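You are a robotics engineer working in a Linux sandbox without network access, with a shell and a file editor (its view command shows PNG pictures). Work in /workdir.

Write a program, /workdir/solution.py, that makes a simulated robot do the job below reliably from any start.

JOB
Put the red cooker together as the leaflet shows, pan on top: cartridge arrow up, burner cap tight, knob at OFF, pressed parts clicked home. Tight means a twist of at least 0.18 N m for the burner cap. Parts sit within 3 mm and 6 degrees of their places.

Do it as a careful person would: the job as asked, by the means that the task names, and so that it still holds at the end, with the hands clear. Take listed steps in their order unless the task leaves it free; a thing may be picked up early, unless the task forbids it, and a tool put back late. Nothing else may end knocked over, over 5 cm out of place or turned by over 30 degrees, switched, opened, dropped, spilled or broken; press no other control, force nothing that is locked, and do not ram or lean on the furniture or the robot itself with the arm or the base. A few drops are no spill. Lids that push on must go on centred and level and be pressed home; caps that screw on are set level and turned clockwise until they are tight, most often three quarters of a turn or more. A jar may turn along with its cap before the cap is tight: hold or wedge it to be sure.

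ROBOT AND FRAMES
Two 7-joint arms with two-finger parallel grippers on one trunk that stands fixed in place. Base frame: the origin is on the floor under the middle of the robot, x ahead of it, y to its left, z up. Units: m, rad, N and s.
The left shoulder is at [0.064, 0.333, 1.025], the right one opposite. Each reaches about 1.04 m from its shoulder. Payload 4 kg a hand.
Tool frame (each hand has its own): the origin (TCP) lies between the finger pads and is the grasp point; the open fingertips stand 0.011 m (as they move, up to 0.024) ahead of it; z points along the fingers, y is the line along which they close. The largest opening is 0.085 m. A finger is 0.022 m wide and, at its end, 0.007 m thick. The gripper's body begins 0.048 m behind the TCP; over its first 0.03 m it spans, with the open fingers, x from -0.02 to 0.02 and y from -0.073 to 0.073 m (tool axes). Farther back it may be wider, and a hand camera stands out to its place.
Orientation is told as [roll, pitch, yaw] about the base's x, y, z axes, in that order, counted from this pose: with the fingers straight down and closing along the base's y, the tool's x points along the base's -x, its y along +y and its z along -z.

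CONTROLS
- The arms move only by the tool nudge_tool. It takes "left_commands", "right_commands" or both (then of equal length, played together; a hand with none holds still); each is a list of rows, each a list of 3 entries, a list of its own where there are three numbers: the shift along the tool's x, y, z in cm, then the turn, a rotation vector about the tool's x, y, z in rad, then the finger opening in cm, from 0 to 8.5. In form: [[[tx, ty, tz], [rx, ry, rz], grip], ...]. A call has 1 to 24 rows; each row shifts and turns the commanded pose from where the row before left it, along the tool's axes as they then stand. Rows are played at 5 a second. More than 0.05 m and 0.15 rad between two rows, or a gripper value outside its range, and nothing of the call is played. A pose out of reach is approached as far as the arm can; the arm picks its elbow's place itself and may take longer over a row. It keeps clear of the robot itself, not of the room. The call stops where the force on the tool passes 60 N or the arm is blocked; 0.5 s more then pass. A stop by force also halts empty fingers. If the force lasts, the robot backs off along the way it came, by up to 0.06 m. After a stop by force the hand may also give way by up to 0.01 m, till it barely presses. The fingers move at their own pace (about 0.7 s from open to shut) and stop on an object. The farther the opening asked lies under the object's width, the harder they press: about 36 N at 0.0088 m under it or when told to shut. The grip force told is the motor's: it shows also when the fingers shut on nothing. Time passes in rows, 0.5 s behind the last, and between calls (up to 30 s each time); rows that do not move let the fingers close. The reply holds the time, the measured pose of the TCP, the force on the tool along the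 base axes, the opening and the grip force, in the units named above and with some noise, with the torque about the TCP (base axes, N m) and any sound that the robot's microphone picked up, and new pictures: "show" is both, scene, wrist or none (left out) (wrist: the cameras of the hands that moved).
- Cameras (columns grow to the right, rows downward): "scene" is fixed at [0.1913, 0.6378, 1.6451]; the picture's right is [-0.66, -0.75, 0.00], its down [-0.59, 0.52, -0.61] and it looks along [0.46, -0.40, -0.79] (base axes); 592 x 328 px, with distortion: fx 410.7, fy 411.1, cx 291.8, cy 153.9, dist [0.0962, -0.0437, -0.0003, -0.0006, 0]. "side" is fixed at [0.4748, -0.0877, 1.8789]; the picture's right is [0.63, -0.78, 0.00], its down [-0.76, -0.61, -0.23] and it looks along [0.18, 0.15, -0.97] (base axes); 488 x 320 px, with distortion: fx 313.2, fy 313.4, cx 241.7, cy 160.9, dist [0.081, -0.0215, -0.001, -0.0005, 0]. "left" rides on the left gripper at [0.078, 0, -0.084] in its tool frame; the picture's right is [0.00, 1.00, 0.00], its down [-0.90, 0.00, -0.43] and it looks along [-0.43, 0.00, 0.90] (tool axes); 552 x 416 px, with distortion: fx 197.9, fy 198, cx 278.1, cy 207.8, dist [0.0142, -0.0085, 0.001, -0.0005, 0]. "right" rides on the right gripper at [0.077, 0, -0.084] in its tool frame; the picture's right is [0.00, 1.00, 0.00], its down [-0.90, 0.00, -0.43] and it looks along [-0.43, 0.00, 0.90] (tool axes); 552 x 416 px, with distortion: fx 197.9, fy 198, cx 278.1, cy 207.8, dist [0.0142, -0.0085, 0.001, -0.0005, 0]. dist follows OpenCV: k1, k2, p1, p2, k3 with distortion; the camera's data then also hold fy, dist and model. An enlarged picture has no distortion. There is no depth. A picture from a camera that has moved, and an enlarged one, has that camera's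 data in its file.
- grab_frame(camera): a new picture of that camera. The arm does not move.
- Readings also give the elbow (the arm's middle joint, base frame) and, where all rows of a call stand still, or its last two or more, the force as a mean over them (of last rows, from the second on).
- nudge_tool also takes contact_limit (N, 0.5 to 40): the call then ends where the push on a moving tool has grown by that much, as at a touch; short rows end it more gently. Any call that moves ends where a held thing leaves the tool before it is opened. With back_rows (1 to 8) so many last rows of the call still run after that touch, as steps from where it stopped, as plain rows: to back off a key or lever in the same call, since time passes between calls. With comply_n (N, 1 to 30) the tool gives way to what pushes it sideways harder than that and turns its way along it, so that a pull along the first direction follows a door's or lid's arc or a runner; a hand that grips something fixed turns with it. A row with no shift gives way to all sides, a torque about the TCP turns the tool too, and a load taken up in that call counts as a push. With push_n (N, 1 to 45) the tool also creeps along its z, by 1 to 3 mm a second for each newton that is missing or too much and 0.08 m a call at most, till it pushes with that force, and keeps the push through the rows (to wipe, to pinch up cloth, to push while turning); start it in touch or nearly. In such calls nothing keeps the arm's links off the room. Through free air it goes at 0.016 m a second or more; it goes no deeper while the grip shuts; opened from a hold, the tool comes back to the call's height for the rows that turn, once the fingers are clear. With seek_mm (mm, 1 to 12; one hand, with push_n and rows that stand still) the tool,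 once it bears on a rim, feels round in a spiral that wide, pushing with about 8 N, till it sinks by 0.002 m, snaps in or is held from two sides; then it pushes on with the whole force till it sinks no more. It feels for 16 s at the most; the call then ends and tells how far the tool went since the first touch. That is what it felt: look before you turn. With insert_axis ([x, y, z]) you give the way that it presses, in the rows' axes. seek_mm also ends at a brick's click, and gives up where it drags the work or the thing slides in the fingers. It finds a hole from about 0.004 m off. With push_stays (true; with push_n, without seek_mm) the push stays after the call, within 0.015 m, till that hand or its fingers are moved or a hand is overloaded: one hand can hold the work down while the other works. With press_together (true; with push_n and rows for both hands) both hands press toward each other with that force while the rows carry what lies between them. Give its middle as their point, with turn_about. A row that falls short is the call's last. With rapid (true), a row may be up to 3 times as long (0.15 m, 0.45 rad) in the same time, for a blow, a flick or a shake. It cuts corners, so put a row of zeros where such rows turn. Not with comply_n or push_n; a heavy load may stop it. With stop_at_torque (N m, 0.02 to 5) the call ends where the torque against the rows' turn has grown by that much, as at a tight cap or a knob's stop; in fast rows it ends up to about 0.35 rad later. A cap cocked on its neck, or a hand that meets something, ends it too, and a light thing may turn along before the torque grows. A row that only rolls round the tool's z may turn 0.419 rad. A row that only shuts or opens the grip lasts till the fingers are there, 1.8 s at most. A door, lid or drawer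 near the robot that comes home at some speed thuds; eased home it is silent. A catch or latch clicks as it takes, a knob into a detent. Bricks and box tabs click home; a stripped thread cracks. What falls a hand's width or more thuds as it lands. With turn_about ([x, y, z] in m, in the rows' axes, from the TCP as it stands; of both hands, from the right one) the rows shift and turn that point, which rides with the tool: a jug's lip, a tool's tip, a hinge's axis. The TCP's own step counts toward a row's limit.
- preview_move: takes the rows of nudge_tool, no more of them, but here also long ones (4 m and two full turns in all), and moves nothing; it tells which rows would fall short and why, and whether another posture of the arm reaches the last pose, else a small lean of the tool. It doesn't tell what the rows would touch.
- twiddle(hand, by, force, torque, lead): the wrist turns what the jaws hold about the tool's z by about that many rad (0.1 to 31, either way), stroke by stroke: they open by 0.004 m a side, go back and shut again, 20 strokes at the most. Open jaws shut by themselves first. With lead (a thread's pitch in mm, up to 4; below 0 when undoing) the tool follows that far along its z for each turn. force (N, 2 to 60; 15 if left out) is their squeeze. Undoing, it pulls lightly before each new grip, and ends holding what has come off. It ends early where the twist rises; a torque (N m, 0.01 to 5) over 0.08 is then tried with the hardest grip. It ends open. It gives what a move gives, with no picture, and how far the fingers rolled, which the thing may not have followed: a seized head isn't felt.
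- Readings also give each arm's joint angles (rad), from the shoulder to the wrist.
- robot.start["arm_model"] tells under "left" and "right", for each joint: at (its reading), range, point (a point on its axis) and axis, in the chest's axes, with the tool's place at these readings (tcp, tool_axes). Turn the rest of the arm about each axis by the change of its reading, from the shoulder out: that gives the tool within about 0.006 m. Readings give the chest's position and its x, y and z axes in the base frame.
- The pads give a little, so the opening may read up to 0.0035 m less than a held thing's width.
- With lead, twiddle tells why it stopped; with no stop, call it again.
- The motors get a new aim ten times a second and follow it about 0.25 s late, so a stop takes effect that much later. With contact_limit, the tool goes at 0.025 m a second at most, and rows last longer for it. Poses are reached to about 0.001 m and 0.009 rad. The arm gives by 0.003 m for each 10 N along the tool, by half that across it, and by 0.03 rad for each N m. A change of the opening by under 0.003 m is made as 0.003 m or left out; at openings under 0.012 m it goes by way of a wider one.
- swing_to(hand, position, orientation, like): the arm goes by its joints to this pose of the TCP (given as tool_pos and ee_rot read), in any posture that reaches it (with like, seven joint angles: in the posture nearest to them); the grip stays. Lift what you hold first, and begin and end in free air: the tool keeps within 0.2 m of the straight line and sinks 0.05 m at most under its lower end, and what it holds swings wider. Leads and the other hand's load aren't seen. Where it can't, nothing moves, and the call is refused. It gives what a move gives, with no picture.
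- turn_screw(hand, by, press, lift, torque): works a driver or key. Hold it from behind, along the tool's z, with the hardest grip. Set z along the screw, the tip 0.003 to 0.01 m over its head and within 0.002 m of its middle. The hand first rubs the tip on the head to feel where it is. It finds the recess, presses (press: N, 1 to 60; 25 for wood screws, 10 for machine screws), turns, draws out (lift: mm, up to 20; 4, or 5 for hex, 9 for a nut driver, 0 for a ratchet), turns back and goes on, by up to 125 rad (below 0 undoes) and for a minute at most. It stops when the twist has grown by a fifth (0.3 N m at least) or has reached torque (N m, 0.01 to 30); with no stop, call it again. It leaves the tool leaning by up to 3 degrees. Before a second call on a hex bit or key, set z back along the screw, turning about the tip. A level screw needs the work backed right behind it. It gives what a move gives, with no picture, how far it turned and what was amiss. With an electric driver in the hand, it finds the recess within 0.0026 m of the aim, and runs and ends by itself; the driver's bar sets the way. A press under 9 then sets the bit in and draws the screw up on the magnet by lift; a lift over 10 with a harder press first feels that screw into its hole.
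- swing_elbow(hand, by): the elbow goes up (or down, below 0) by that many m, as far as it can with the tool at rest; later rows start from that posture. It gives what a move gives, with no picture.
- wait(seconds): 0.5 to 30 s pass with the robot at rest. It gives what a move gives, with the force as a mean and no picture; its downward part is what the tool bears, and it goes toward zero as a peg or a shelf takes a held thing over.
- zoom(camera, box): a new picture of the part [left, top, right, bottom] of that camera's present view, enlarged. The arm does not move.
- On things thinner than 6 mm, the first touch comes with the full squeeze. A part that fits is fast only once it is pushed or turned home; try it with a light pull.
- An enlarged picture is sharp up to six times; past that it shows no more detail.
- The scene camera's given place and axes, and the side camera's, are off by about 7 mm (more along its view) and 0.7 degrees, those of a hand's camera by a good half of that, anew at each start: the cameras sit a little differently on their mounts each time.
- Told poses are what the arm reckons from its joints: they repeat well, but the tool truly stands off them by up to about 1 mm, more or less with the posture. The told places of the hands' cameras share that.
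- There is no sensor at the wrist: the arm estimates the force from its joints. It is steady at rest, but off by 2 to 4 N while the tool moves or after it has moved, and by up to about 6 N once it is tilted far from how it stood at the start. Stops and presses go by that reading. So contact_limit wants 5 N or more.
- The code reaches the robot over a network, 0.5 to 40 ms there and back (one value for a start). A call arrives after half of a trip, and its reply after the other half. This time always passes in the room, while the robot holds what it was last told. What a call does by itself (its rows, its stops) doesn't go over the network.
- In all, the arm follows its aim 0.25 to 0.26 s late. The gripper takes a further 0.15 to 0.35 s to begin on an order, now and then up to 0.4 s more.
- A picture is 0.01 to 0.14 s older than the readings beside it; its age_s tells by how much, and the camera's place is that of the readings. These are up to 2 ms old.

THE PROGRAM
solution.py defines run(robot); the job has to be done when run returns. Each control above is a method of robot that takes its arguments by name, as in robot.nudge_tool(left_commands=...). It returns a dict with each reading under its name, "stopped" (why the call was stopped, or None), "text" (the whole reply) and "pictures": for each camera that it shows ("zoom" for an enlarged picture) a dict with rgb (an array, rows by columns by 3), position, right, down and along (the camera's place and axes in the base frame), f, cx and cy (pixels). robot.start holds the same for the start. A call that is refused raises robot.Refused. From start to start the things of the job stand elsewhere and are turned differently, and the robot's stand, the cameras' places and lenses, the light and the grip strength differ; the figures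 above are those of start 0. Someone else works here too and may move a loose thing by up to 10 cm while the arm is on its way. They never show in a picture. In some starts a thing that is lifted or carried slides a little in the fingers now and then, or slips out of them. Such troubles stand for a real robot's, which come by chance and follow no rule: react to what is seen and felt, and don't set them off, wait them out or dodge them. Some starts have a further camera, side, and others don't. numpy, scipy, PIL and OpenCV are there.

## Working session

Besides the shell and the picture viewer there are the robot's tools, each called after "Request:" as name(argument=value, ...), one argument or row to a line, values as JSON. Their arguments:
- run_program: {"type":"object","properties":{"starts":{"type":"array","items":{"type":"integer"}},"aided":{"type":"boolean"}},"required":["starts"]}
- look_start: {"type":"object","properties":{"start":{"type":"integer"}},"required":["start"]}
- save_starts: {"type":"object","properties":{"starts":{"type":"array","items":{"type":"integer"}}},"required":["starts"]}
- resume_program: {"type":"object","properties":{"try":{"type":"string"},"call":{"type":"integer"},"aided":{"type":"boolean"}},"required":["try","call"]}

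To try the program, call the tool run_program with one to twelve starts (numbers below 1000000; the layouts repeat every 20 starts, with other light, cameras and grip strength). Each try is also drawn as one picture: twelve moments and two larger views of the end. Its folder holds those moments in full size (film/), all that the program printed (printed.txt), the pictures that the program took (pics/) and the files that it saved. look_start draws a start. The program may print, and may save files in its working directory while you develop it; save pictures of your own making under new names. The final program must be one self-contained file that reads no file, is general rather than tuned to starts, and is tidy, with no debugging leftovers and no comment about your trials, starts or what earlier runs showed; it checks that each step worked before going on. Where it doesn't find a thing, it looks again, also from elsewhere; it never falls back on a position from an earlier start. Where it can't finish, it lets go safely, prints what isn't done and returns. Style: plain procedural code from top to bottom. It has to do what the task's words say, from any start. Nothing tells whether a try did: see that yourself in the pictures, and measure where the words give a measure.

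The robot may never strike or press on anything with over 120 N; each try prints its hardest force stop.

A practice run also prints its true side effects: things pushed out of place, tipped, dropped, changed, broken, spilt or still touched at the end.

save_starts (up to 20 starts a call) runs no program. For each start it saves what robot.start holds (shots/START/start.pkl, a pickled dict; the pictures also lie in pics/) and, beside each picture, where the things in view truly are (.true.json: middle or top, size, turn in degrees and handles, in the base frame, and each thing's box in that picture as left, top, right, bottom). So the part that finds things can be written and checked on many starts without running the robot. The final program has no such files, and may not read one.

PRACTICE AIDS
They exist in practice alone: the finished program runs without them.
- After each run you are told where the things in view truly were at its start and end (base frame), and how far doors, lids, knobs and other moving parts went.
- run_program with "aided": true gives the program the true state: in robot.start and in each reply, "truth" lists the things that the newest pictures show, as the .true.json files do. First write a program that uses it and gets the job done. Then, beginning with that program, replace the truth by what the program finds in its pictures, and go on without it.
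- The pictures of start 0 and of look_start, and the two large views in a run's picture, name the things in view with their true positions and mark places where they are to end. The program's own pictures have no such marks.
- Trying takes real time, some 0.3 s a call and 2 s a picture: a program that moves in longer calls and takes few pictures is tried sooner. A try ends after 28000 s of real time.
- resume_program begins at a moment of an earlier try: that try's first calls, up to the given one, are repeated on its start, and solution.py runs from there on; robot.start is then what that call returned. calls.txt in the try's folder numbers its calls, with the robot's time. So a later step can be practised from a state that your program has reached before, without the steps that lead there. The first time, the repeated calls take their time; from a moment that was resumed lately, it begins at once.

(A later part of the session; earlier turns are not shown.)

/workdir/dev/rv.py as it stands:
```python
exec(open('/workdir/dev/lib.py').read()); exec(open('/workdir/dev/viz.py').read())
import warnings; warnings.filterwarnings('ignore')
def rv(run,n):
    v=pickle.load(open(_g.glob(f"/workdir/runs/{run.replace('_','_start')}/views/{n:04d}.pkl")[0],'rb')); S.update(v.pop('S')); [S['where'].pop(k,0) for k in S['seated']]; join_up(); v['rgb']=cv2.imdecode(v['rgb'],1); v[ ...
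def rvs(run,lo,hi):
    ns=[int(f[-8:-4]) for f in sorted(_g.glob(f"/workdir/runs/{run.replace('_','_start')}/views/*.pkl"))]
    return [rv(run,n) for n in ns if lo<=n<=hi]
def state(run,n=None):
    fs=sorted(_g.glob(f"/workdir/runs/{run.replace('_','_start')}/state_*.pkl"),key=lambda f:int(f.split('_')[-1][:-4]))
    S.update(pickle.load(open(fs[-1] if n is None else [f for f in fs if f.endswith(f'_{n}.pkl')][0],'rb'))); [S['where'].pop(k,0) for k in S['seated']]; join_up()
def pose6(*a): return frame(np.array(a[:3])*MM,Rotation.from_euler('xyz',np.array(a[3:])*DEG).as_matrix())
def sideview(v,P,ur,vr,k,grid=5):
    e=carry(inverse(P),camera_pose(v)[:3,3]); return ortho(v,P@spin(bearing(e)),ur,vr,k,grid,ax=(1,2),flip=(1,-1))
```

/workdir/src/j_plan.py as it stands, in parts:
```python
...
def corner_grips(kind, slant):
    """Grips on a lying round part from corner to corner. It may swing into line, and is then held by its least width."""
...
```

```bash
cd /workdir; cat src/a_geom.py src/b_arm.py src/c_cam.py src/i_travel.py
```

```text
"""Put the small gas cooker together as its leaflet shows."""
import contextlib
import functools
import itertools

import cv2
import numpy as np
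from scipy.spatial import ConvexHull, cKDTree
from scipy.spatial.transform import Rotation

MM = 0.001
DEG = np.pi / 180
EX, EY, EZ = np.eye(3)
STILL = np.eye(4)
HANDS = ("left", "right")
FINGERS_DOWN = np.diag([-1.0, 1.0, -1.0])


# ---------------------------------------------------------------- poses

def unit(v):
    v = np.asarray(v, float)
    return v / (np.linalg.norm(v, axis=-1, keepdims=True) + 1e-12)


def wrap(angle):
    return (angle + np.pi) % (2 * np.pi) - np.pi


def turn(vector):
    return Rotation.from_rotvec(np.asarray(vector, float)).as_matrix()


def turn_vector(matrix):
    return Rotation.from_matrix(matrix[:3, :3]).as_rotvec()


def frame(position=(0, 0, 0), axes=None):
    pose = np.eye(4)
    pose[:3, 3] = position
    if axes is not None:
        pose[:3, :3] = axes
    return pose


def spin(angle):
    return frame(axes=turn(EZ * angle))


def inverse(pose):
    return frame(-pose[:3, :3].T @ pose[:3, 3], pose[:3, :3].T)


def carry(pose, points):
    return np.asarray(points) @ pose[:3, :3].T + pose[:3, 3]


def shifted(pose, shift):
    return frame(pose[:3, 3] + shift, pose[:3, :3])


def swing(a, b):
    """The shortest rotation that takes direction a to direction b."""
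    axis = np.cross(a, b)
    if np.linalg.norm(axis) < 1e-9:
        return np.eye(3) if np.dot(a, b) > 0 else turn(np.pi * unit(np.cross(a, [0.6, 0.8, 0.1])))
    return turn(unit(axis) * np.arctan2(np.linalg.norm(axis), np.dot(a, b)))


def angle_between(a, b):
    return np.arctan2(np.linalg.norm(np.cross(a, b)), np.dot(a, b))


def heading(angle):
    return np.array([np.cos(angle), np.sin(angle), 0.0])


def bearing(v):
    return np.arctan2(v[1], v[0])


# ---------------------------------------------------------------- arms

S = {}
UPPER_ARM, FOREARM, WRIST_TO_TCP = 0.4208, 0.3143, 0.3095


def call(name, **arguments):
    reply = getattr(S["robot"], name)(**arguments)
    S["read"].update({key: value for key, value in reply.items() if key != "pictures"})
    S["clicks"] += "click" in reply["text"] or "snap" in reply["text"]
    return reply


def tool_pose(hand):
    read = S["read"]
    axes = Rotation.from_euler("xyz", read[hand + "_ee_rot"]).as_matrix() @ FINGERS_DOWN
    return frame(read[hand + "_tool_pos"], axes)


def opening(hand):
    return S["read"][hand + "_width"]


def force(hand):
    return np.array(S["read"][hand + "_contact_force"])


def shoulder(hand):
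    return np.array(S["robot"].start["arm_model"][hand]["point"][1]) + S["read"]["chest position"]


def reach_margin(hand, poses):
    """Above zero where the arm, elbow up, can hold a tool pose and come to it without its wrist going straight; 1 is ample."""
    along = poses[..., :3, 2]
    line = poses[..., :3, 3] - WRIST_TO_TCP * along - shoulder(hand)
    stretch, way = np.linalg.norm(line, axis=-1), unit(line)
    cosine = (UPPER_ARM ** 2 + stretch ** 2 - FOREARM ** 2) / (2 * UPPER_ARM * stretch)
    lift, left = np.arccos(np.clip(cosine, -1, 1))[..., None], unit(np.cross(EZ, way))
    forearm = unit(line - UPPER_ARM * (np.cos(lift) * way + np.sin(lift) * np.cross(way, left)))
    x, y, z = np.moveaxis(np.einsum("...i,...ij->...j", forearm, poses[..., :3, :3]), -1, 0)
    bend, twist = np.arctan2(np.hypot(x, y), z), np.arctan2(y, x)
    roll = np.arctan2((along * left).sum(-1), (along * np.cross(left, forearm)).sum(-1))
    return np.min([(0.734 - stretch) / 0.04, (stretch - 0.3) / 0.05, (1.98 - bend) / 0.25, (2.75 - abs(twist)) / 0.5,
                   (bend - 0.4 - 0.6 * np.maximum(abs(roll) - 0.9, 0)) / 0.3], axis=0).clip(max=1)


def joints_for(hand, pose):
    """Joint angles for a tool pose, with the elbow up."""
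    model = S["robot"].start["arm_model"][hand]
    target = shifted(pose, -np.array(S["read"]["chest position"]))
    axes = np.array(model["axis"])
    angles = np.array([0, 0.5, 0, 1.3, 0, 1.3, 0.0])
    angles[0] = axes[0][2] * bearing(pose[:3, 3] - shoulder(hand))
    for _ in range(60):
        chain, lines = np.eye(4), []
        for point, axis, change in zip(model["point"], axes, angles - model["at"]):
            lines.append((carry(chain, point), chain[:3, :3] @ axis))
            chain = chain @ frame(point, turn(axis * change)) @ frame(-np.array(point))
        tool = chain @ frame(model["tcp"], np.array(model["tool_axes"]).T)
        error = np.r_[target[:3, 3] - tool[:3, 3], 0.3 * turn_vector(target @ inverse(tool))]
        slope = np.array([np.r_[np.cross(a, tool[:3, 3] - p), 0.3 * a] for p, a in lines]).T
        slope[:, 2] = 0
        step = slope.T @ np.linalg.solve(slope @ slope.T + 1e-3 * np.eye(6), error)
        angles += np.clip(step, -0.3, 0.3)
    return wrap(angles)


def swing_arm(hand, pose):
    orientation = Rotation.from_matrix(pose[:3, :3] @ FINGERS_DOWN).as_euler("xyz")
    call("swing_to", hand=hand, position=pose[:3, 3].tolist(), orientation=orientation.tolist(),
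         like=joints_for(hand, pose).tolist())


def lean_and_twist(hand, pose):
    """The tool's lean from straight down, and its twist counted round the wrist's free range."""
    lean = swing(-EZ, pose[:3, 2])
    middle = bearing(pose[:3, 3] - WRIST_TO_TCP * pose[:3, 2] - shoulder(hand))
    return turn_vector(lean), middle + wrap(bearing(lean.T @ pose[:3, 0]) - middle)


def tool_axes(lean, twist):
    """Axes of a tool whose camera side points to `twist` before it is leant."""
    return turn(lean) @ turn(EZ * (twist + np.pi)) @ FINGERS_DOWN


def path_between(hand, a, b, step=0.04, twist_step=0.13):
    (lean_a, twist_a), (lean_b, twist_b) = lean_and_twist(hand, a), lean_and_twist(hand, b)
    count = int(np.ceil(max(np.linalg.norm(b[:3, 3] - a[:3, 3]) / step, 1e-6,
                            (np.linalg.norm(lean_b - lean_a) + abs(twist_b - twist_a)) / twist_step)))
    return [frame(a[:3, 3] + t * (b[:3, 3] - a[:3, 3]),
                  tool_axes(lean_a + t * (lean_b - lean_a), twist_a + t * (twist_b - twist_a)))
            for t in np.arange(1, count + 1) / count]


def within_reach(hand, pose):
    """The pose, leant about the TCP as far as it takes for the arm to stretch to it."""
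    for _ in range(40):
        line = pose[:3, 3] - WRIST_TO_TCP * pose[:3, 2] - shoulder(hand)
        if np.linalg.norm(line) < 0.731:
            break
        pose = frame(pose[:3, 3], turn(unit(np.cross(pose[:3, 2], line)) * DEG) @ pose[:3, :3])
    return pose


def play(hand, steps, **options):
    """Play steps, each a pose in the axes of the one before. True if the arm went through all of them."""
    rows = [[(100 * step[:3, 3]).tolist(), turn_vector(step).tolist(), 100 * S["grip"][hand]] for step in steps]
    for first in range(0, len(rows), 24):
        reply = call("nudge_tool", **{hand + "_commands": rows[first:first + 24]}, **options)
        if reply["stopped"] or "out of reach" in reply["text"]:
            return False
    return True


def follow(hand, poses, rest=1, **options):
    poses = [tool_pose(hand), *poses]
    return play(hand, [inverse(a) @ b for a, b in zip(poses, poses[1:])] + [STILL] * rest, **options)


def move(hand, goal, step=0.04, **options):
    return follow(hand, path_between(hand, tool_pose(hand), goal, step), **options)


def settle(hand, goal, step=0.01):
    """Move to a pose close by, and take up what the arm falls short of it."""
    for _ in range(3):
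        if not move(hand, goal, step):
            return False
        miss = inverse(goal) @ tool_pose(hand)
        if np.linalg.norm(miss[:3, 3]) < 0.4 * MM and np.linalg.norm(turn_vector(miss)) < 0.5 * DEG:
            break
    return True


def set_grip(hand, width):
    S["grip"][hand] = float(np.clip(width, 0, 0.085))
    play(hand, [STILL])


# ---------------------------------------------------------------- hand cameras

def told_camera(picture):
    axes = np.array([picture["right"], picture["down"], picture["along"]]).T
    return frame(picture["position"], Rotation.from_matrix(axes).as_matrix())


def begin(robot):
    S.clear()
    S.update(robot=robot, read=dict(robot.start), grip={}, told_mount={}, mount={}, lens={}, cast={},
             where={}, seated={}, cooker=MODELS["case"], fast={}, held={}, hand="right", clicks=0)
    for hand in HANDS:
        picture = robot.start["pictures"][hand]
        S["grip"][hand], S["cast"][hand] = 0.085, (0, 0)
        S["told_mount"][hand] = inverse(tool_pose(hand)) @ told_camera(picture)
        S["mount"][hand] = S["told_mount"][hand].copy()
        S["lens"][hand] = {key: picture[key] for key in ("f", "cx", "cy")}
        S["lens"][hand]["size"] = np.array(picture["rgb"].shape[1::-1])


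def camera_pose(view):
    return view["tool"] @ S["mount"][view["hand"]]


def project(view, points):
    local = carry(inverse(camera_pose(view)), points)
    return view["f"] * local[..., :2] / np.maximum(local[..., 2:], 1e-3) + view["centre"]


def rays(view, pixels):
    flat = (np.asarray(pixels, float) - view["centre"]) / view["f"]
    return unit(np.concatenate([flat, np.ones_like(flat[..., :1])], -1)) @ camera_pose(view)[:3, :3].T


def on_level(view, pixels, height):
    eye, way = camera_pose(view)[:3, 3], rays(view, pixels)
    return eye + way * (height - eye[2]) / np.minimum(way[..., 2:], -1e-3)


def look(hand, points):
    """An enlarged picture that just holds the points."""
    lens = S["lens"][hand]
    local = carry(inverse(tool_pose(hand) @ S["mount"][hand]), np.reshape(points, (-1, 3)))
    pixels = lens["f"] * local[:, :2] / np.maximum(local[:, 2:], 0.01) + [lens["cx"], lens["cy"]]
    low, high = np.clip(pixels.min(0), 0, lens["size"]), np.clip(pixels.max(0), 0, lens["size"])
    half = lens["size"] / 2 * np.clip(((high - low) / lens["size"]).max(), 1 / 6, 0.9)
    middle = np.clip((low + high) / 2, half, lens["size"] - half)
    box = [int(round(value)) for value in (*(middle - half), *(middle + half))]
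    picture = S["robot"].zoom(camera=hand, box=box)["pictures"]["zoom"]
    return {"hand": hand, "rgb": picture["rgb"], "f": picture["f"], "centre": np.array([picture["cx"], picture["cy"]]),
            "opening": opening(hand), "tool": tool_pose(hand),
            "loads": [(shape_of(thing), tool_pose(hand) @ held) for thing, held in S["held"].items()]}


def ball(centre, radius):
    return np.asarray(centre) + radius * np.vstack([np.eye(3), -np.eye(3)])


def looking_pose(hand, target, distance, slant, azimuth, twist):
    """Tool pose whose camera sees the target from `azimuth`, `slant` off the vertical."""
    mount = S["mount"][hand]
    sight = -(np.cos(slant) * EZ + np.sin(slant) * heading(azimuth))
    axes = tool_axes(np.zeros(3), twist)
    axes = swing(axes @ mount[:3, 2], sight) @ axes
    return frame(np.asarray(target) - distance * sight - axes @ mount[:3, 3], axes)


# ---------------------------------------------------------------- keeping clear

def obstacles(*but):
    return cKDTree(np.vstack([-EZ] + [carry(pose, cloud(shape)) for shape, pose in others_than(*but)]), balanced_tree=False)


def gap(shape, pose, things, most, over_ground):
    """How far a shape stays from the things, up to `most`; zero if it is not that far over the ground."""
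    points = carry(pose, cloud(shape))
    if (points[:, 2] - ground(points, 1.5 * MM)).min() < over_ground:
        return 0
    return min(things.query(points, distance_upper_bound=most)[0].min(), most)


def hand_shape(width):
    return hand_model(round(width / MM), True)


def hand_gap(hand, pose, things, most):
    """The same for a hand as it now is, with what it holds."""
    parts = [(hand_shape(opening(hand)), pose)] + [(shape_of(thing), pose @ held) for thing, held in S["held"].items()]
    return min(gap(shape, place, things, most, 0.4 * most) for shape, place in parts)


def parking_pose(hand):
    return frame((0.45, 0.55 if hand == "left" else -0.5, 1.08), tool_axes(np.zeros(3), 0))


def routes(hand, start, goal):
    """Ways from pose to pose, the lowest first."""
    yield [goal]
    low, high = sorted((start[2, 3], goal[2, 3]))
    for level in sorted({low + 0.03, high, high + 0.025, high + 0.05, high + 0.08, high + 0.12, high + 0.18}):
        ends = [within_reach(hand, shifted(pose, EZ * max(level - pose[2, 3], 0))) for pose in (start, goal)]
        yield [*ends, goal]
        twists = [lean_and_twist(hand, pose)[1] for pose in ends]
        yield [ends[0], *(within_reach(hand, frame(pose[:3, 3], tool_axes(np.zeros(3), twist))) for pose, twist in zip(ends, twists)), ends[1], goal]


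def route_to(hand, goal):
    """The poses of a way through free air that is within reach and clear of all that is known."""
    things, start, wanted = obstacles(), tool_pose(hand), 0.018 if S["held"] else 0.03
    needed = min(hand_gap(hand, pose, things, wanted) for pose in (start, goal))
    best = (-np.inf, None)
    for ends in routes(hand, start, goal):
        poses = [pose for a, b in zip([start, *ends], ends) for pose in path_between(hand, a, b, 0.03)]
        away = [min(np.linalg.norm(pose[:3, 3] - end[:3, 3]) for end in (start, goal)) for pose in poses]
        spare = 0.02 * min(reach_margin(hand, np.array(poses)).min() + 0.05, 0)
        for pose, distance in zip(poses, away):
            spare = min(spare, hand_gap(hand, pose, things, wanted) - min(wanted, 0.8 * needed + 0.2 * distance))
            if spare < best[0]:
                break
        best = max(best, (spare, poses), key=lambda item: item[0])
        if spare > -1e-6:
            break
    return best[1]


def unwind(hand):
    """The arm picks its own posture, and may turn its wrist inside out or to an end. If so, rise and swing it back."""
    roll, bend, twist = S["read"][hand + "_joint angles"][4:]
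    if bend > -0.9 and max(abs(roll), abs(twist)) < 3:
        return False
    pose, parked = tool_pose(hand) @ spin(-0.2 * twist), parking_pose(hand)
    move(hand, within_reach(hand, shifted(pose, EZ * (parked - pose)[2, 3])))
    if (parked - tool_pose(hand))[2, 3] < 0.08:
        move(hand, frame(parked[:3, 3], swing(pose[:3, 2], -EZ) @ pose[:3, :3]))
        with contextlib.suppress(S["robot"].Refused):
            swing_arm(hand, parked)
    return True


def travel(hand, goal):
    """Take a hand to a pose in free air, after parking the other. True if it gets there."""
    if S["hand"] != hand:
        travel(S["hand"], parking_pose(S["hand"]))
        S["hand"] = hand
    arrived = follow(hand, route_to(hand, goal))
    return follow(hand, route_to(hand, goal)) if unwind(hand) else arrived


# ---------------------------------------------------------------- looking closely

def viewpoints(hand, thing, pose, radius):
    """Tool poses from which the hand's camera sees the thing, with their lines of sight and merits."""
    shape, others = shape_of(thing), others_than(thing)
    middle, points = carry(pose, shape["middle"]), carry(pose, cloud(shape)[::len(cloud(shape)) // 40 + 1])
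    here, found = tool_pose(hand), []
    for slant, azimuth in grid(np.array([10, 25, 40]) * DEG, np.arange(12) * np.pi / 6):
        poses = np.array([looking_pose(hand, middle, 0.175 + 0.75 * radius, slant, azimuth, azimuth + k * np.pi / 4) for k in range(8)])
        twists = np.array([lean_and_twist(hand, tool)[1] for tool in poses]) - lean_and_twist(hand, here)[1]
        margins = reach_margin(hand, poses)
        merits = np.where(margins > 0.1, 0.3 * margins - poses[:, 2, 2] - 0.08 * abs(twists), -np.inf)
        if np.isfinite(merits.max()):
            view = {"hand": hand, "tool": poses[merits.argmax()], "opening": opening(hand)}
            eye = camera_pose(view)[:3, 3]
            covered = np.any([hidden(points, eye, *other) for other in [*others, hand_in(view)]], axis=0)
            end_on = abs(unit(middle - eye) @ pose[:3, 0]) * (thing == "hood")
            found.append((merits.max() - 2 * covered.mean() + 2 * end_on, view["tool"], unit(middle - eye)))
    return found


def close_views(hand, thing, pose, radii, count=2):
    """Pictures of a thing from well apart, from each place one for each of the radii."""
    choices, things, views, sights = viewpoints(hand, thing, pose, radii[0]), obstacles(), [], []
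    while choices and len(sights) < count:
        apart = [min([angle_between(choice[2], sight) for sight in sights] + [50 * DEG]) for choice in choices]
        _, tool, sight = choices.pop(int(np.argmax([choice[0] + 1.5 * angle for choice, angle in zip(choices, apart)])))
        if hand_gap(hand, tool, things, 0.02) >= 0.02 and travel(hand, tool):
            views += [look(hand, ball(carry(pose, shape_of(thing)["middle"]), radius)) for radius in radii]
            sights.append(sight)
    return views
```

```bash
cd /workdir; cat src/k_locate.py; dev/rp 029_269 60 100 | cut -c1-220
```

```text
# ---------------------------------------------------------------- keeping track of things

WORK_AREA = np.array([0.69, 0.1, 0.75])
SURVEY_STANDS = [(0, 0), (-0.06, 0.2), (0.08, -0.1), (0.04, 0.08)]
LARGEST_FIRST = ("plate", "hood", "cartridge", "pan", "drum", "cap", "knob", "lever", "pin")
# The likeness from which a find is worth a closer look, from which it is believed, and from which no better one is sought.
LIKELY, BELIEVED, CERTAIN = 0.3, 0.42, 0.55


def join_up():
    """From here on, the case and the parts seated on it count as one shape."""
    pieces = [piece for name, offset in S["seated"].items() for piece in placed(SHAPES[kind_of(name)][0], offset)]
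    S["cooker"] = model(CASE + pieces, 4)


def nearest_hand(point):
    return min(HANDS, key=lambda hand: np.linalg.norm(point - shoulder(hand)) - 0.06 * (hand == S["hand"]))


def overview(hand, y, outward):
    """One wide picture and three closer ones of a stretch of the table."""
    middle = np.array([WORK_AREA[0], y, WORK_AREA[2]])
    travel(hand, looking_pose(hand, middle + (outward - 0.145) * EX, 0.42, 6 * DEG, 0, 0))
    corners = grid((-0.105, 0.105), (-0.14, 0.14), [0])
    return look(hand, ball(middle, 0.3)), [look(hand, middle + x * EX + corners) for x in (-0.16, 0, 0.16)]


def survey(sideways, outward):
    stops = (("right", -0.42), ("right", -0.21), ("left", 0), ("left", 0.21), ("left", 0.42))
    views = [overview(hand, WORK_AREA[1] + y + sideways, outward) for hand, y in stops]
    return [wide for wide, _ in views], [tile for _, tiles in views for tile in tiles]


def spot(thing, wides, tiles, manner=IN_THE_OPEN):
    """Where a survey's pictures seem to show a thing, the likeliest place first."""
    views = wides if shape_of(thing)["radius"] > 0.06 else tiles
    return spot_in(thing, views, S["where"]["board"][:3, 3] - 0.03 * EX, (0.24, 0.66), manner, wides)


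def level_fit(pose, views, height_slack, turn_slack=2):
    """Fit the case, which stands level."""
    pose = frame(pose[:3, 3]) @ spin(bearing(pose[:3, 0]))
    return fit(shape_of("case"), pose, views, (6, 6, height_slack, 0.02, 0.02, turn_slack), others_than("case"), (8, 4, 2, 1.5))


def refit_case(views, near):
    """Fit the case anew. False if the pictures do not show it near that pose."""
    on_board = shifted(near, EZ * (S["where"]["board"] - near)[2, 3])
    case, score = level_fit(on_board, views, 0.5, 0.4 if S["held"] else 2)
    if score > BELIEVED:
        S["where"]["case"] = case
    return score > BELIEVED


def find_case():
    """Look for the case round the place where it last was."""
    case = S["where"]["case"]
    views = close_views(S["hand"], "case", case, [0.26])
    return any(refit_case(views, pose) for pose, _ in [*spot_in("case", views, case[:3, 3], (0.15, 0.15)), (case, 0)])


def misfit(thing):
    """How far a part is from its seat: sideways and up (m), and turned (rad)."""
    pose, middle = S["where"][thing], shape_of(thing)["middle"]
    goals = alike(thing, seat_of(thing))
    turned_by = min(np.linalg.norm(turn_vector(inverse(goal) @ pose)) for goal in goals)
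    if kind_of(thing) in ROUND:
        turned_by = angle_between(pose[:3, 2], EZ)
    shift = carry(pose, middle) - carry(goals[0], middle)
    return np.linalg.norm(shift[:2]), shift[2], turned_by


def true_up(hand, pads):
    """Tune a hand's camera on the case. False if the case does not show in the same place in all of the pictures."""
    mount, views = S["mount"][hand], close_views(hand, "case", S["where"]["case"], [0.15], 3)
    if not views:
        return False
    seeds = [shifted(S["where"]["case"], EZ * rise * MM) for rise in (-8, 0, 8)]
    case = tune_mount(hand, pads, views, best_first(level_fit(seed, views, 5) for seed in seeds)[0][0])
    if min(fit(MODELS["case"], case, [view], (0.5,) * 3 + (0.1,) * 3)[1] for view in views) < 0.5:
        S["mount"][hand] = mount
        return False
    S["where"]["case"] = case
    return True


def find_cooker(wides, tiles, pads):
    """Find the case, true up both cameras on it, and find the board with its rack of prongs."""
    for hand in HANDS:
        note_cast(hand, [view for view in wides if view["hand"] == hand])
    for pose, _ in spot("case", wides, tiles)[:1]:
        S["where"]["case"] = pose
        if all(true_up(hand, pads[hand]) for hand in HANDS):
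            S["where"]["board"] = S["where"]["fixtures"] = board_pose(wides, S["where"]["case"])[0]
            S["where"].update({name: S["where"]["board"] @ seat(x, y, 0, -90) for name, (x, y) in zip(PRONGS, RACK)})
            return True
    return False


def take_stock():
    """Survey the table until the cooker and all of its parts are found. False if the cooker is not."""
    S["where"]["board"], found = frame(WORK_AREA), False
    for hand in HANDS:
        swing_arm(hand, parking_pose(hand))
    pads = {hand: pad_views(hand) for hand in HANDS}
    for hand in HANDS:
        mount_from_pads(hand, pads[hand])
    for stand in SURVEY_STANDS:
        wides, tiles = survey(*stand)
        found = found or find_cooker(wides, tiles, pads)
        for thing in [thing for thing in LARGEST_FIRST if found and thing not in S["where"]]:
            S["where"].update({thing: pose for pose, score in spot(thing, wides, tiles)[:1] if score > BELIEVED})
        if set(SEATS) <= set(S["where"]):
            break
    return found


def look_at(thing):
    """Fit a part to two pictures from close by, and the case too if it is on it. None if the part is not there."""
    pose, middle = S["where"][thing], middle_of(thing)
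    radii = [shape_of(thing)["radius"] + 0.02] + [0.15] * bool(misfit(thing)[0] < 0.02)
    views = close_views(nearest_hand(middle), thing, pose, radii)
    close, score = views[::len(radii)], 0
    for manner in (AT_REST, TUMBLED):
        if views and score < CERTAIN:
            pose, score = best_pose(thing, close, np.r_[middle[:2], ground(middle)], pose, manner)
    if score > BELIEVED:
        points = carry(pose, shape_of(thing)["corners"])
        S["where"][thing] = shifted(pose, EZ * max((ground(points, -4 * MM) - points[:, 2]).max(), 0))
    if len(radii) > 1 and views and not refit_case(views, S["where"]["case"]):
        find_case()
    return close if score > BELIEVED else None


def search_near(thing):
    """Where a part seems to be, round the place where it last was; open ground comes first."""
    middle = middle_of(thing)
    centre = np.r_[middle[:2], ground(middle)]
    views = close_views(nearest_hand(middle), thing, shifted(S["where"][thing], centre - middle), [0.15])
    return (find for manner in (IN_THE_OPEN, ON_TOP, TUMBLED) for find in spot_in(thing, views, centre, (0.16, 0.16), manner))


def look_at_each(thing, finds):
    """Look closely at the likely finds until one of them is the part."""
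    for pose, score in finds:
        S["where"][thing] = pose
        views = score > LIKELY and look_at(thing)
        if views:
            return views
    S["where"].pop(thing, None)
    return None


def locate(thing):
    """Find a part: where it last was, near there, or anywhere. Returns the close pictures of it."""
    views = thing in S["where"] and (look_at(thing) or look_at_each(thing, search_near(thing)))
    for stand in SURVEY_STANDS[1:]:
        if not views:
            pictures = survey(*stand)
            views = look_at_each(thing, (find for manner in (IN_THE_OPEN, ON_TOP, TUMBLED) for find in spot(thing, *pictures, manner)))
    return views
60  left: 1 [0.6906, 0.3393, 0.7775] [-0.004, -0.003, -3.117] F [-2.7, -0.4, 1.8] T [0.21, -0.04, 1.05] w 0.0264 38.5 
61  left: 8, contact_limit: 14 [0.6899, 0.3401, 0.7783] [-0.007, 0.0, -3.096] F [-0.9, -0.6, -0.9] T [0.21, 0.23, 0.91] w 0.0237 38.5 stopped in row 4 (left hand): the force on the tool changed by as much as was asked; t
63  left: 24, contact_limit: 5 [0.6897, 0.342, 0.7781] [-0.011, 0.001, -3.09] F [-1.1, 0.2, 0.0] T [0.37, 0.27, 0.75] w 0.0195 38.5 stopped in row 3 (left hand): the force on the tool changed by as much as was asked; the
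64  left: 1 [0.6903, 0.3395, 0.7778] [-0.009, 0.003, -3.119] F [0.8, -0.3, 1.4] T [0.21, 0.13, 0.19] w 0.0468 0.1 
65  left: 4 [0.6904, 0.3394, 0.8231] [-0.009, 0.003, -3.119] F [1.2, -0.5, -0.1] T [0.09, 0.24, 0.02] w 0.0468 0.1 
66  left: 1 [0.6904, 0.3393, 0.8232] [-0.009, 0.003, -3.119] F [1.1, -0.5, -0.2] T [0.08, 0.25, 0.03] w 0.0849 0.2 
67  left: 4 [0.672, 0.3367, 0.8644] [0.0, 0.274, -3.142] F [0.8, -2.7, 0.1] T [0.31, 0.23, 0.2] w 0.0849 0.0 
69  left: 16 [0.6939, 0.3794, 0.8566] [0.0, -0.253, -1.569] F [-0.1, 0.0, -1.0] T [0.04, 0.02, 0.04] w 0.0852 0.0 
71  left: 16 [0.694, 0.3428, 0.8228] [-0.007, 0.016, 3.085] F [0.3, -0.9, -0.4] T [0.1, -0.02, -0.08] w 0.0849 0.0 
72  left: 1 [0.6941, 0.3433, 0.8229] [-0.007, 0.016, 3.087] F [0.2, -0.9, -0.2] T [0.06, -0.03, -0.03] w 0.0432 0.0 
74  left: 5 [0.6938, 0.3429, 0.789] [-0.007, 0.016, 3.087] F [1.0, 0.1, 0.7] T [0.1, 0.09, 0.22] w 0.0432 0.0 
75  left: 2 [0.6933, 0.3437, 0.7899] [-0.009, 0.004, 3.087] F [2.1, -1.0, 0.6] T [0.14, 0.52, 0.11] w 0.0432 0.1 
76  left: 2 [0.6935, 0.3428, 0.7903] [-0.007, 0.016, 3.087] F [2.3, -0.9, 0.9] T [0.04, 0.4, 0.18] w 0.0432 0.0 
77  left: 5, contact_limit: 8 [0.6943, 0.3433, 0.7769] [-0.007, 0.016, 3.087] F [0.8, -1.7, 0.0] T [0.1, 0.07, -0.07] w 0.0432 0.2 
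78  left: 1 [0.6931, 0.3448, 0.7777] [-0.007, 0.012, 3.116] F [-2.6, -0.3, 1.0] T [0.44, 0.0, 0.75] w 0.0204 38.8 
79  left: 1 [0.6945, 0.3432, 0.7778] [-0.007, 0.012, 3.087] F [0.2, -0.8, -0.4] T [0.14, 0.11, 0.16] w 0.0435 0.0 
80  left: 4 [0.6943, 0.3436, 0.8229] [-0.009, 0.012, 3.089] F [0.0, 0.2, 0.1] T [0.14, 0.03, 0.05] w 0.0435 0.1 
81  left: 1 [0.6943, 0.3435, 0.823] [-0.009, 0.012, 3.089] F [0.0, 0.2, 0.0] T [0.15, 0.03, 0.04] w 0.0852 0.1 
82  left: 14 [0.6978, 0.3566, 0.8634] [0.0, 0.005, -1.573] F [-0.4, 0.1, 0.4] T [0.03, -0.09, 0.12] w 0.0852 0.1 
84  left: 24 [0.6886, 0.3341, 0.8623] [0.0, 0.003, 1.703] F [-0.1, -1.1, 0.4] T [0.19, 0.07, 0.17] w 0.0852 0.1 
85  left: 2 [0.6887, 0.3334, 0.8633] [-0.002, 0.003, 1.577] F [-1.2, 0.0, 0.1] T [0.15, -0.1, 0.19] w 0.0852 0.1 
87  left: 14 [0.6935, 0.3442, 0.8227] [-0.007, 0.023, -3.08] F [0.5, -1.6, 1.7] T [0.31, 0.12, 0.01] w 0.0852 0.0 
88  left: 1 [0.6934, 0.3443, 0.8225] [-0.007, 0.021, -3.08] F [0.5, -1.5, 1.7] T [0.29, 0.12, 0.04] w 0.0321 0.0 
90  left: 5 [0.6938, 0.3458, 0.7899] [-0.011, 0.03, -3.081] F [2.0, -1.4, 0.7] T [0.25, 0.47, 0.39] w 0.0321 0.0 
91  left: 2 [0.6938, 0.3456, 0.7899] [-0.011, 0.03, -3.081] F [2.0, -1.4, 0.7] T [0.26, 0.45, 0.4] w 0.0321 0.1 
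92  left: 2 [0.6935, 0.344, 0.79] [-0.011, 0.03, -3.081] F [1.2, -1.4, 0.1] T [0.19, 0.34, 0.18] w 0.0321 0.0 
93  left: 5, contact_limit: 8 [0.6936, 0.3451, 0.7773] [-0.011, 0.028, -3.072] F [1.5, -1.6, 0.4] T [0.17, 0.18, 0.24] w 0.0321 0.1 
94  left: 1 [0.6931, 0.345, 0.7771] [-0.01, 0.026, -3.051] F [-1.0, -4.2, 0.9] T [0.33, 0.2, 0.89] w 0.0171 39.0 
95  left: 1 [0.6942, 0.3457, 0.7771] [-0.01, 0.026, -3.075] F [1.1, -0.9, -0.1] T [0.15, 0.08, 0.16] w 0.0324 0.0 
96  left: 4 [0.6943, 0.3456, 0.8223] [-0.01, 0.026, -3.075] F [1.2, -0.4, -1.0] T [0.05, -0.01, 0.11] w 0.0324 0.1 
97  left: 1 [0.6943, 0.3456, 0.8222] [-0.01, 0.026, -3.075] F [1.2, -0.4, -1.0] T [0.08, -0.01, 0.09] w 0.0852 0.1 
98  left: 17 [0.691, 0.3573, 0.8645] [0.0, 0.007, -1.043] F [1.5, -1.4, 1.4] T [0.25, 0.35, 0.25] w 0.0852 0.0 
100  left: 24 [0.6895, 0.3187, 0.8579] [-0.143, -0.133, 2.405] F [0.2, -2.1, 0.4] T [0.35, 0.01, 0.15] w 0.0852 0.0 
```

```bash
cd /workdir; cat dev/lib.py | head -20; cat /tmp/t.py; python3 - <<'E'
import sys; sys.path.insert(0,'dev')
from lib import *
for kind in ("pin","lever"):
    print(kind)
    for s in range(-60,61,6):
        g=corner_grips(kind,s)[7]
        print(s, round(g['width']*1e3,1), round((g['cost'])*3,1), end=' | ')
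    print()
E
```

```text
import glob as _g, pickle, json, time, sys, os
for _f in sorted(_g.glob('/workdir/src/[a-y]_*.py')): exec(compile(open(_f).read(),_f,'exec'))
np.set_printoptions(precision=4,suppress=True,linewidth=200)
def T(name,r=None):
    r=r or S['robot'].start
    return [t for t in r['truth'] if name in t['name']]
def rundir(d):
    if d=='last': return sorted(_g.glob('/workdir/runs/*'))[-1]
    return d if os.path.exists(d) else _g.glob('/workdir/runs/'+d+'*')[0]
exec(open('/workdir/dev/rv.py').read())
import types
for run,n,th in (('027_243',454,'lever'),('027_243',470,'lever'),('027_246',78,'pin'),('027_246',97,'pin'),('027_246',508,'cartridge'),('027_246',572,'lever'),('026_249',53,'pin'),('025_226',118,'pin'),('025_226',157,'pin')):
    k=int(run[4:])%20; begin(types.SimpleNamespace(start=pickle.load(open(f'/workdir/shots/{k}/start.pkl','rb'))))
    rv(run,n)
    l=[l for l in open('/workdir/runs/'+run.replace('_','_start')+'/log.txt') if l.startswith('%4d best %s'%(n,th))][-1]
    S['where'][th]=pose6(*map(float,l.split()[3:9])); p=carry(S['where'][th],shape_of(th)['corners']); S['where'][th][2,3]+=max((ground(p,-4*MM)-p[:,2]).max(),0); t=time.time(); r=plan_shift(th)
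    print(run,n,th,r and (r['hand'],'cost %.1f'%r['cost'],'gripcost %.1f'%r['grip']['cost'],'w %.0f/%.0f'%(r['grip']['width']*1e3,r['wide']*1e3),ps(r['pick']).round(0),ps(r['goal']).round(0)),'%.0fs'%(time.time()-t),flush=True)
pin
-60 25.2 37.0 | -54 28.0 38.0 | -48 30.9 35.6 | -42 33.5 32.2 | -36 35.6 28.6 | -30 37.4 24.7 | -24 38.8 20.7 | -18 39.7 16.8 | -12 40.1 13.2 | -6 40.2 9.7 | 0 40.0 9.6 | 6 40.2 9.7 | 12 40.1 13.2 | 18 39.7 16.8 | 24 38.8 20.7 | 30 37.4 24.7 | 36 35.6 28.6 | 42 33.5 32.2 | 48 30.9 35.6 | 54 28.0 38.0 | 60 25.2 37.0 | 
lever
-60 27.6 21.3 | -54 28.7 18.4 | -48 29.4 15.4 | -42 29.9 12.2 | -36 30.0 10.0 | -30 29.8 13.2 | -24 28.9 15.4 | -18 28.1 18.4 | -12 27.0 21.3 | -6 25.5 22.3 | 0 24.0 9.6 | 6 25.5 22.3 | 12 27.0 21.3 | 18 28.1 18.4 | 24 28.9 15.4 | 30 29.8 13.2 | 36 30.0 10.0 | 42 29.9 12.2 | 48 29.4 15.4 | 54 28.7 18.4 | 60 27.6 21.3 | 
```

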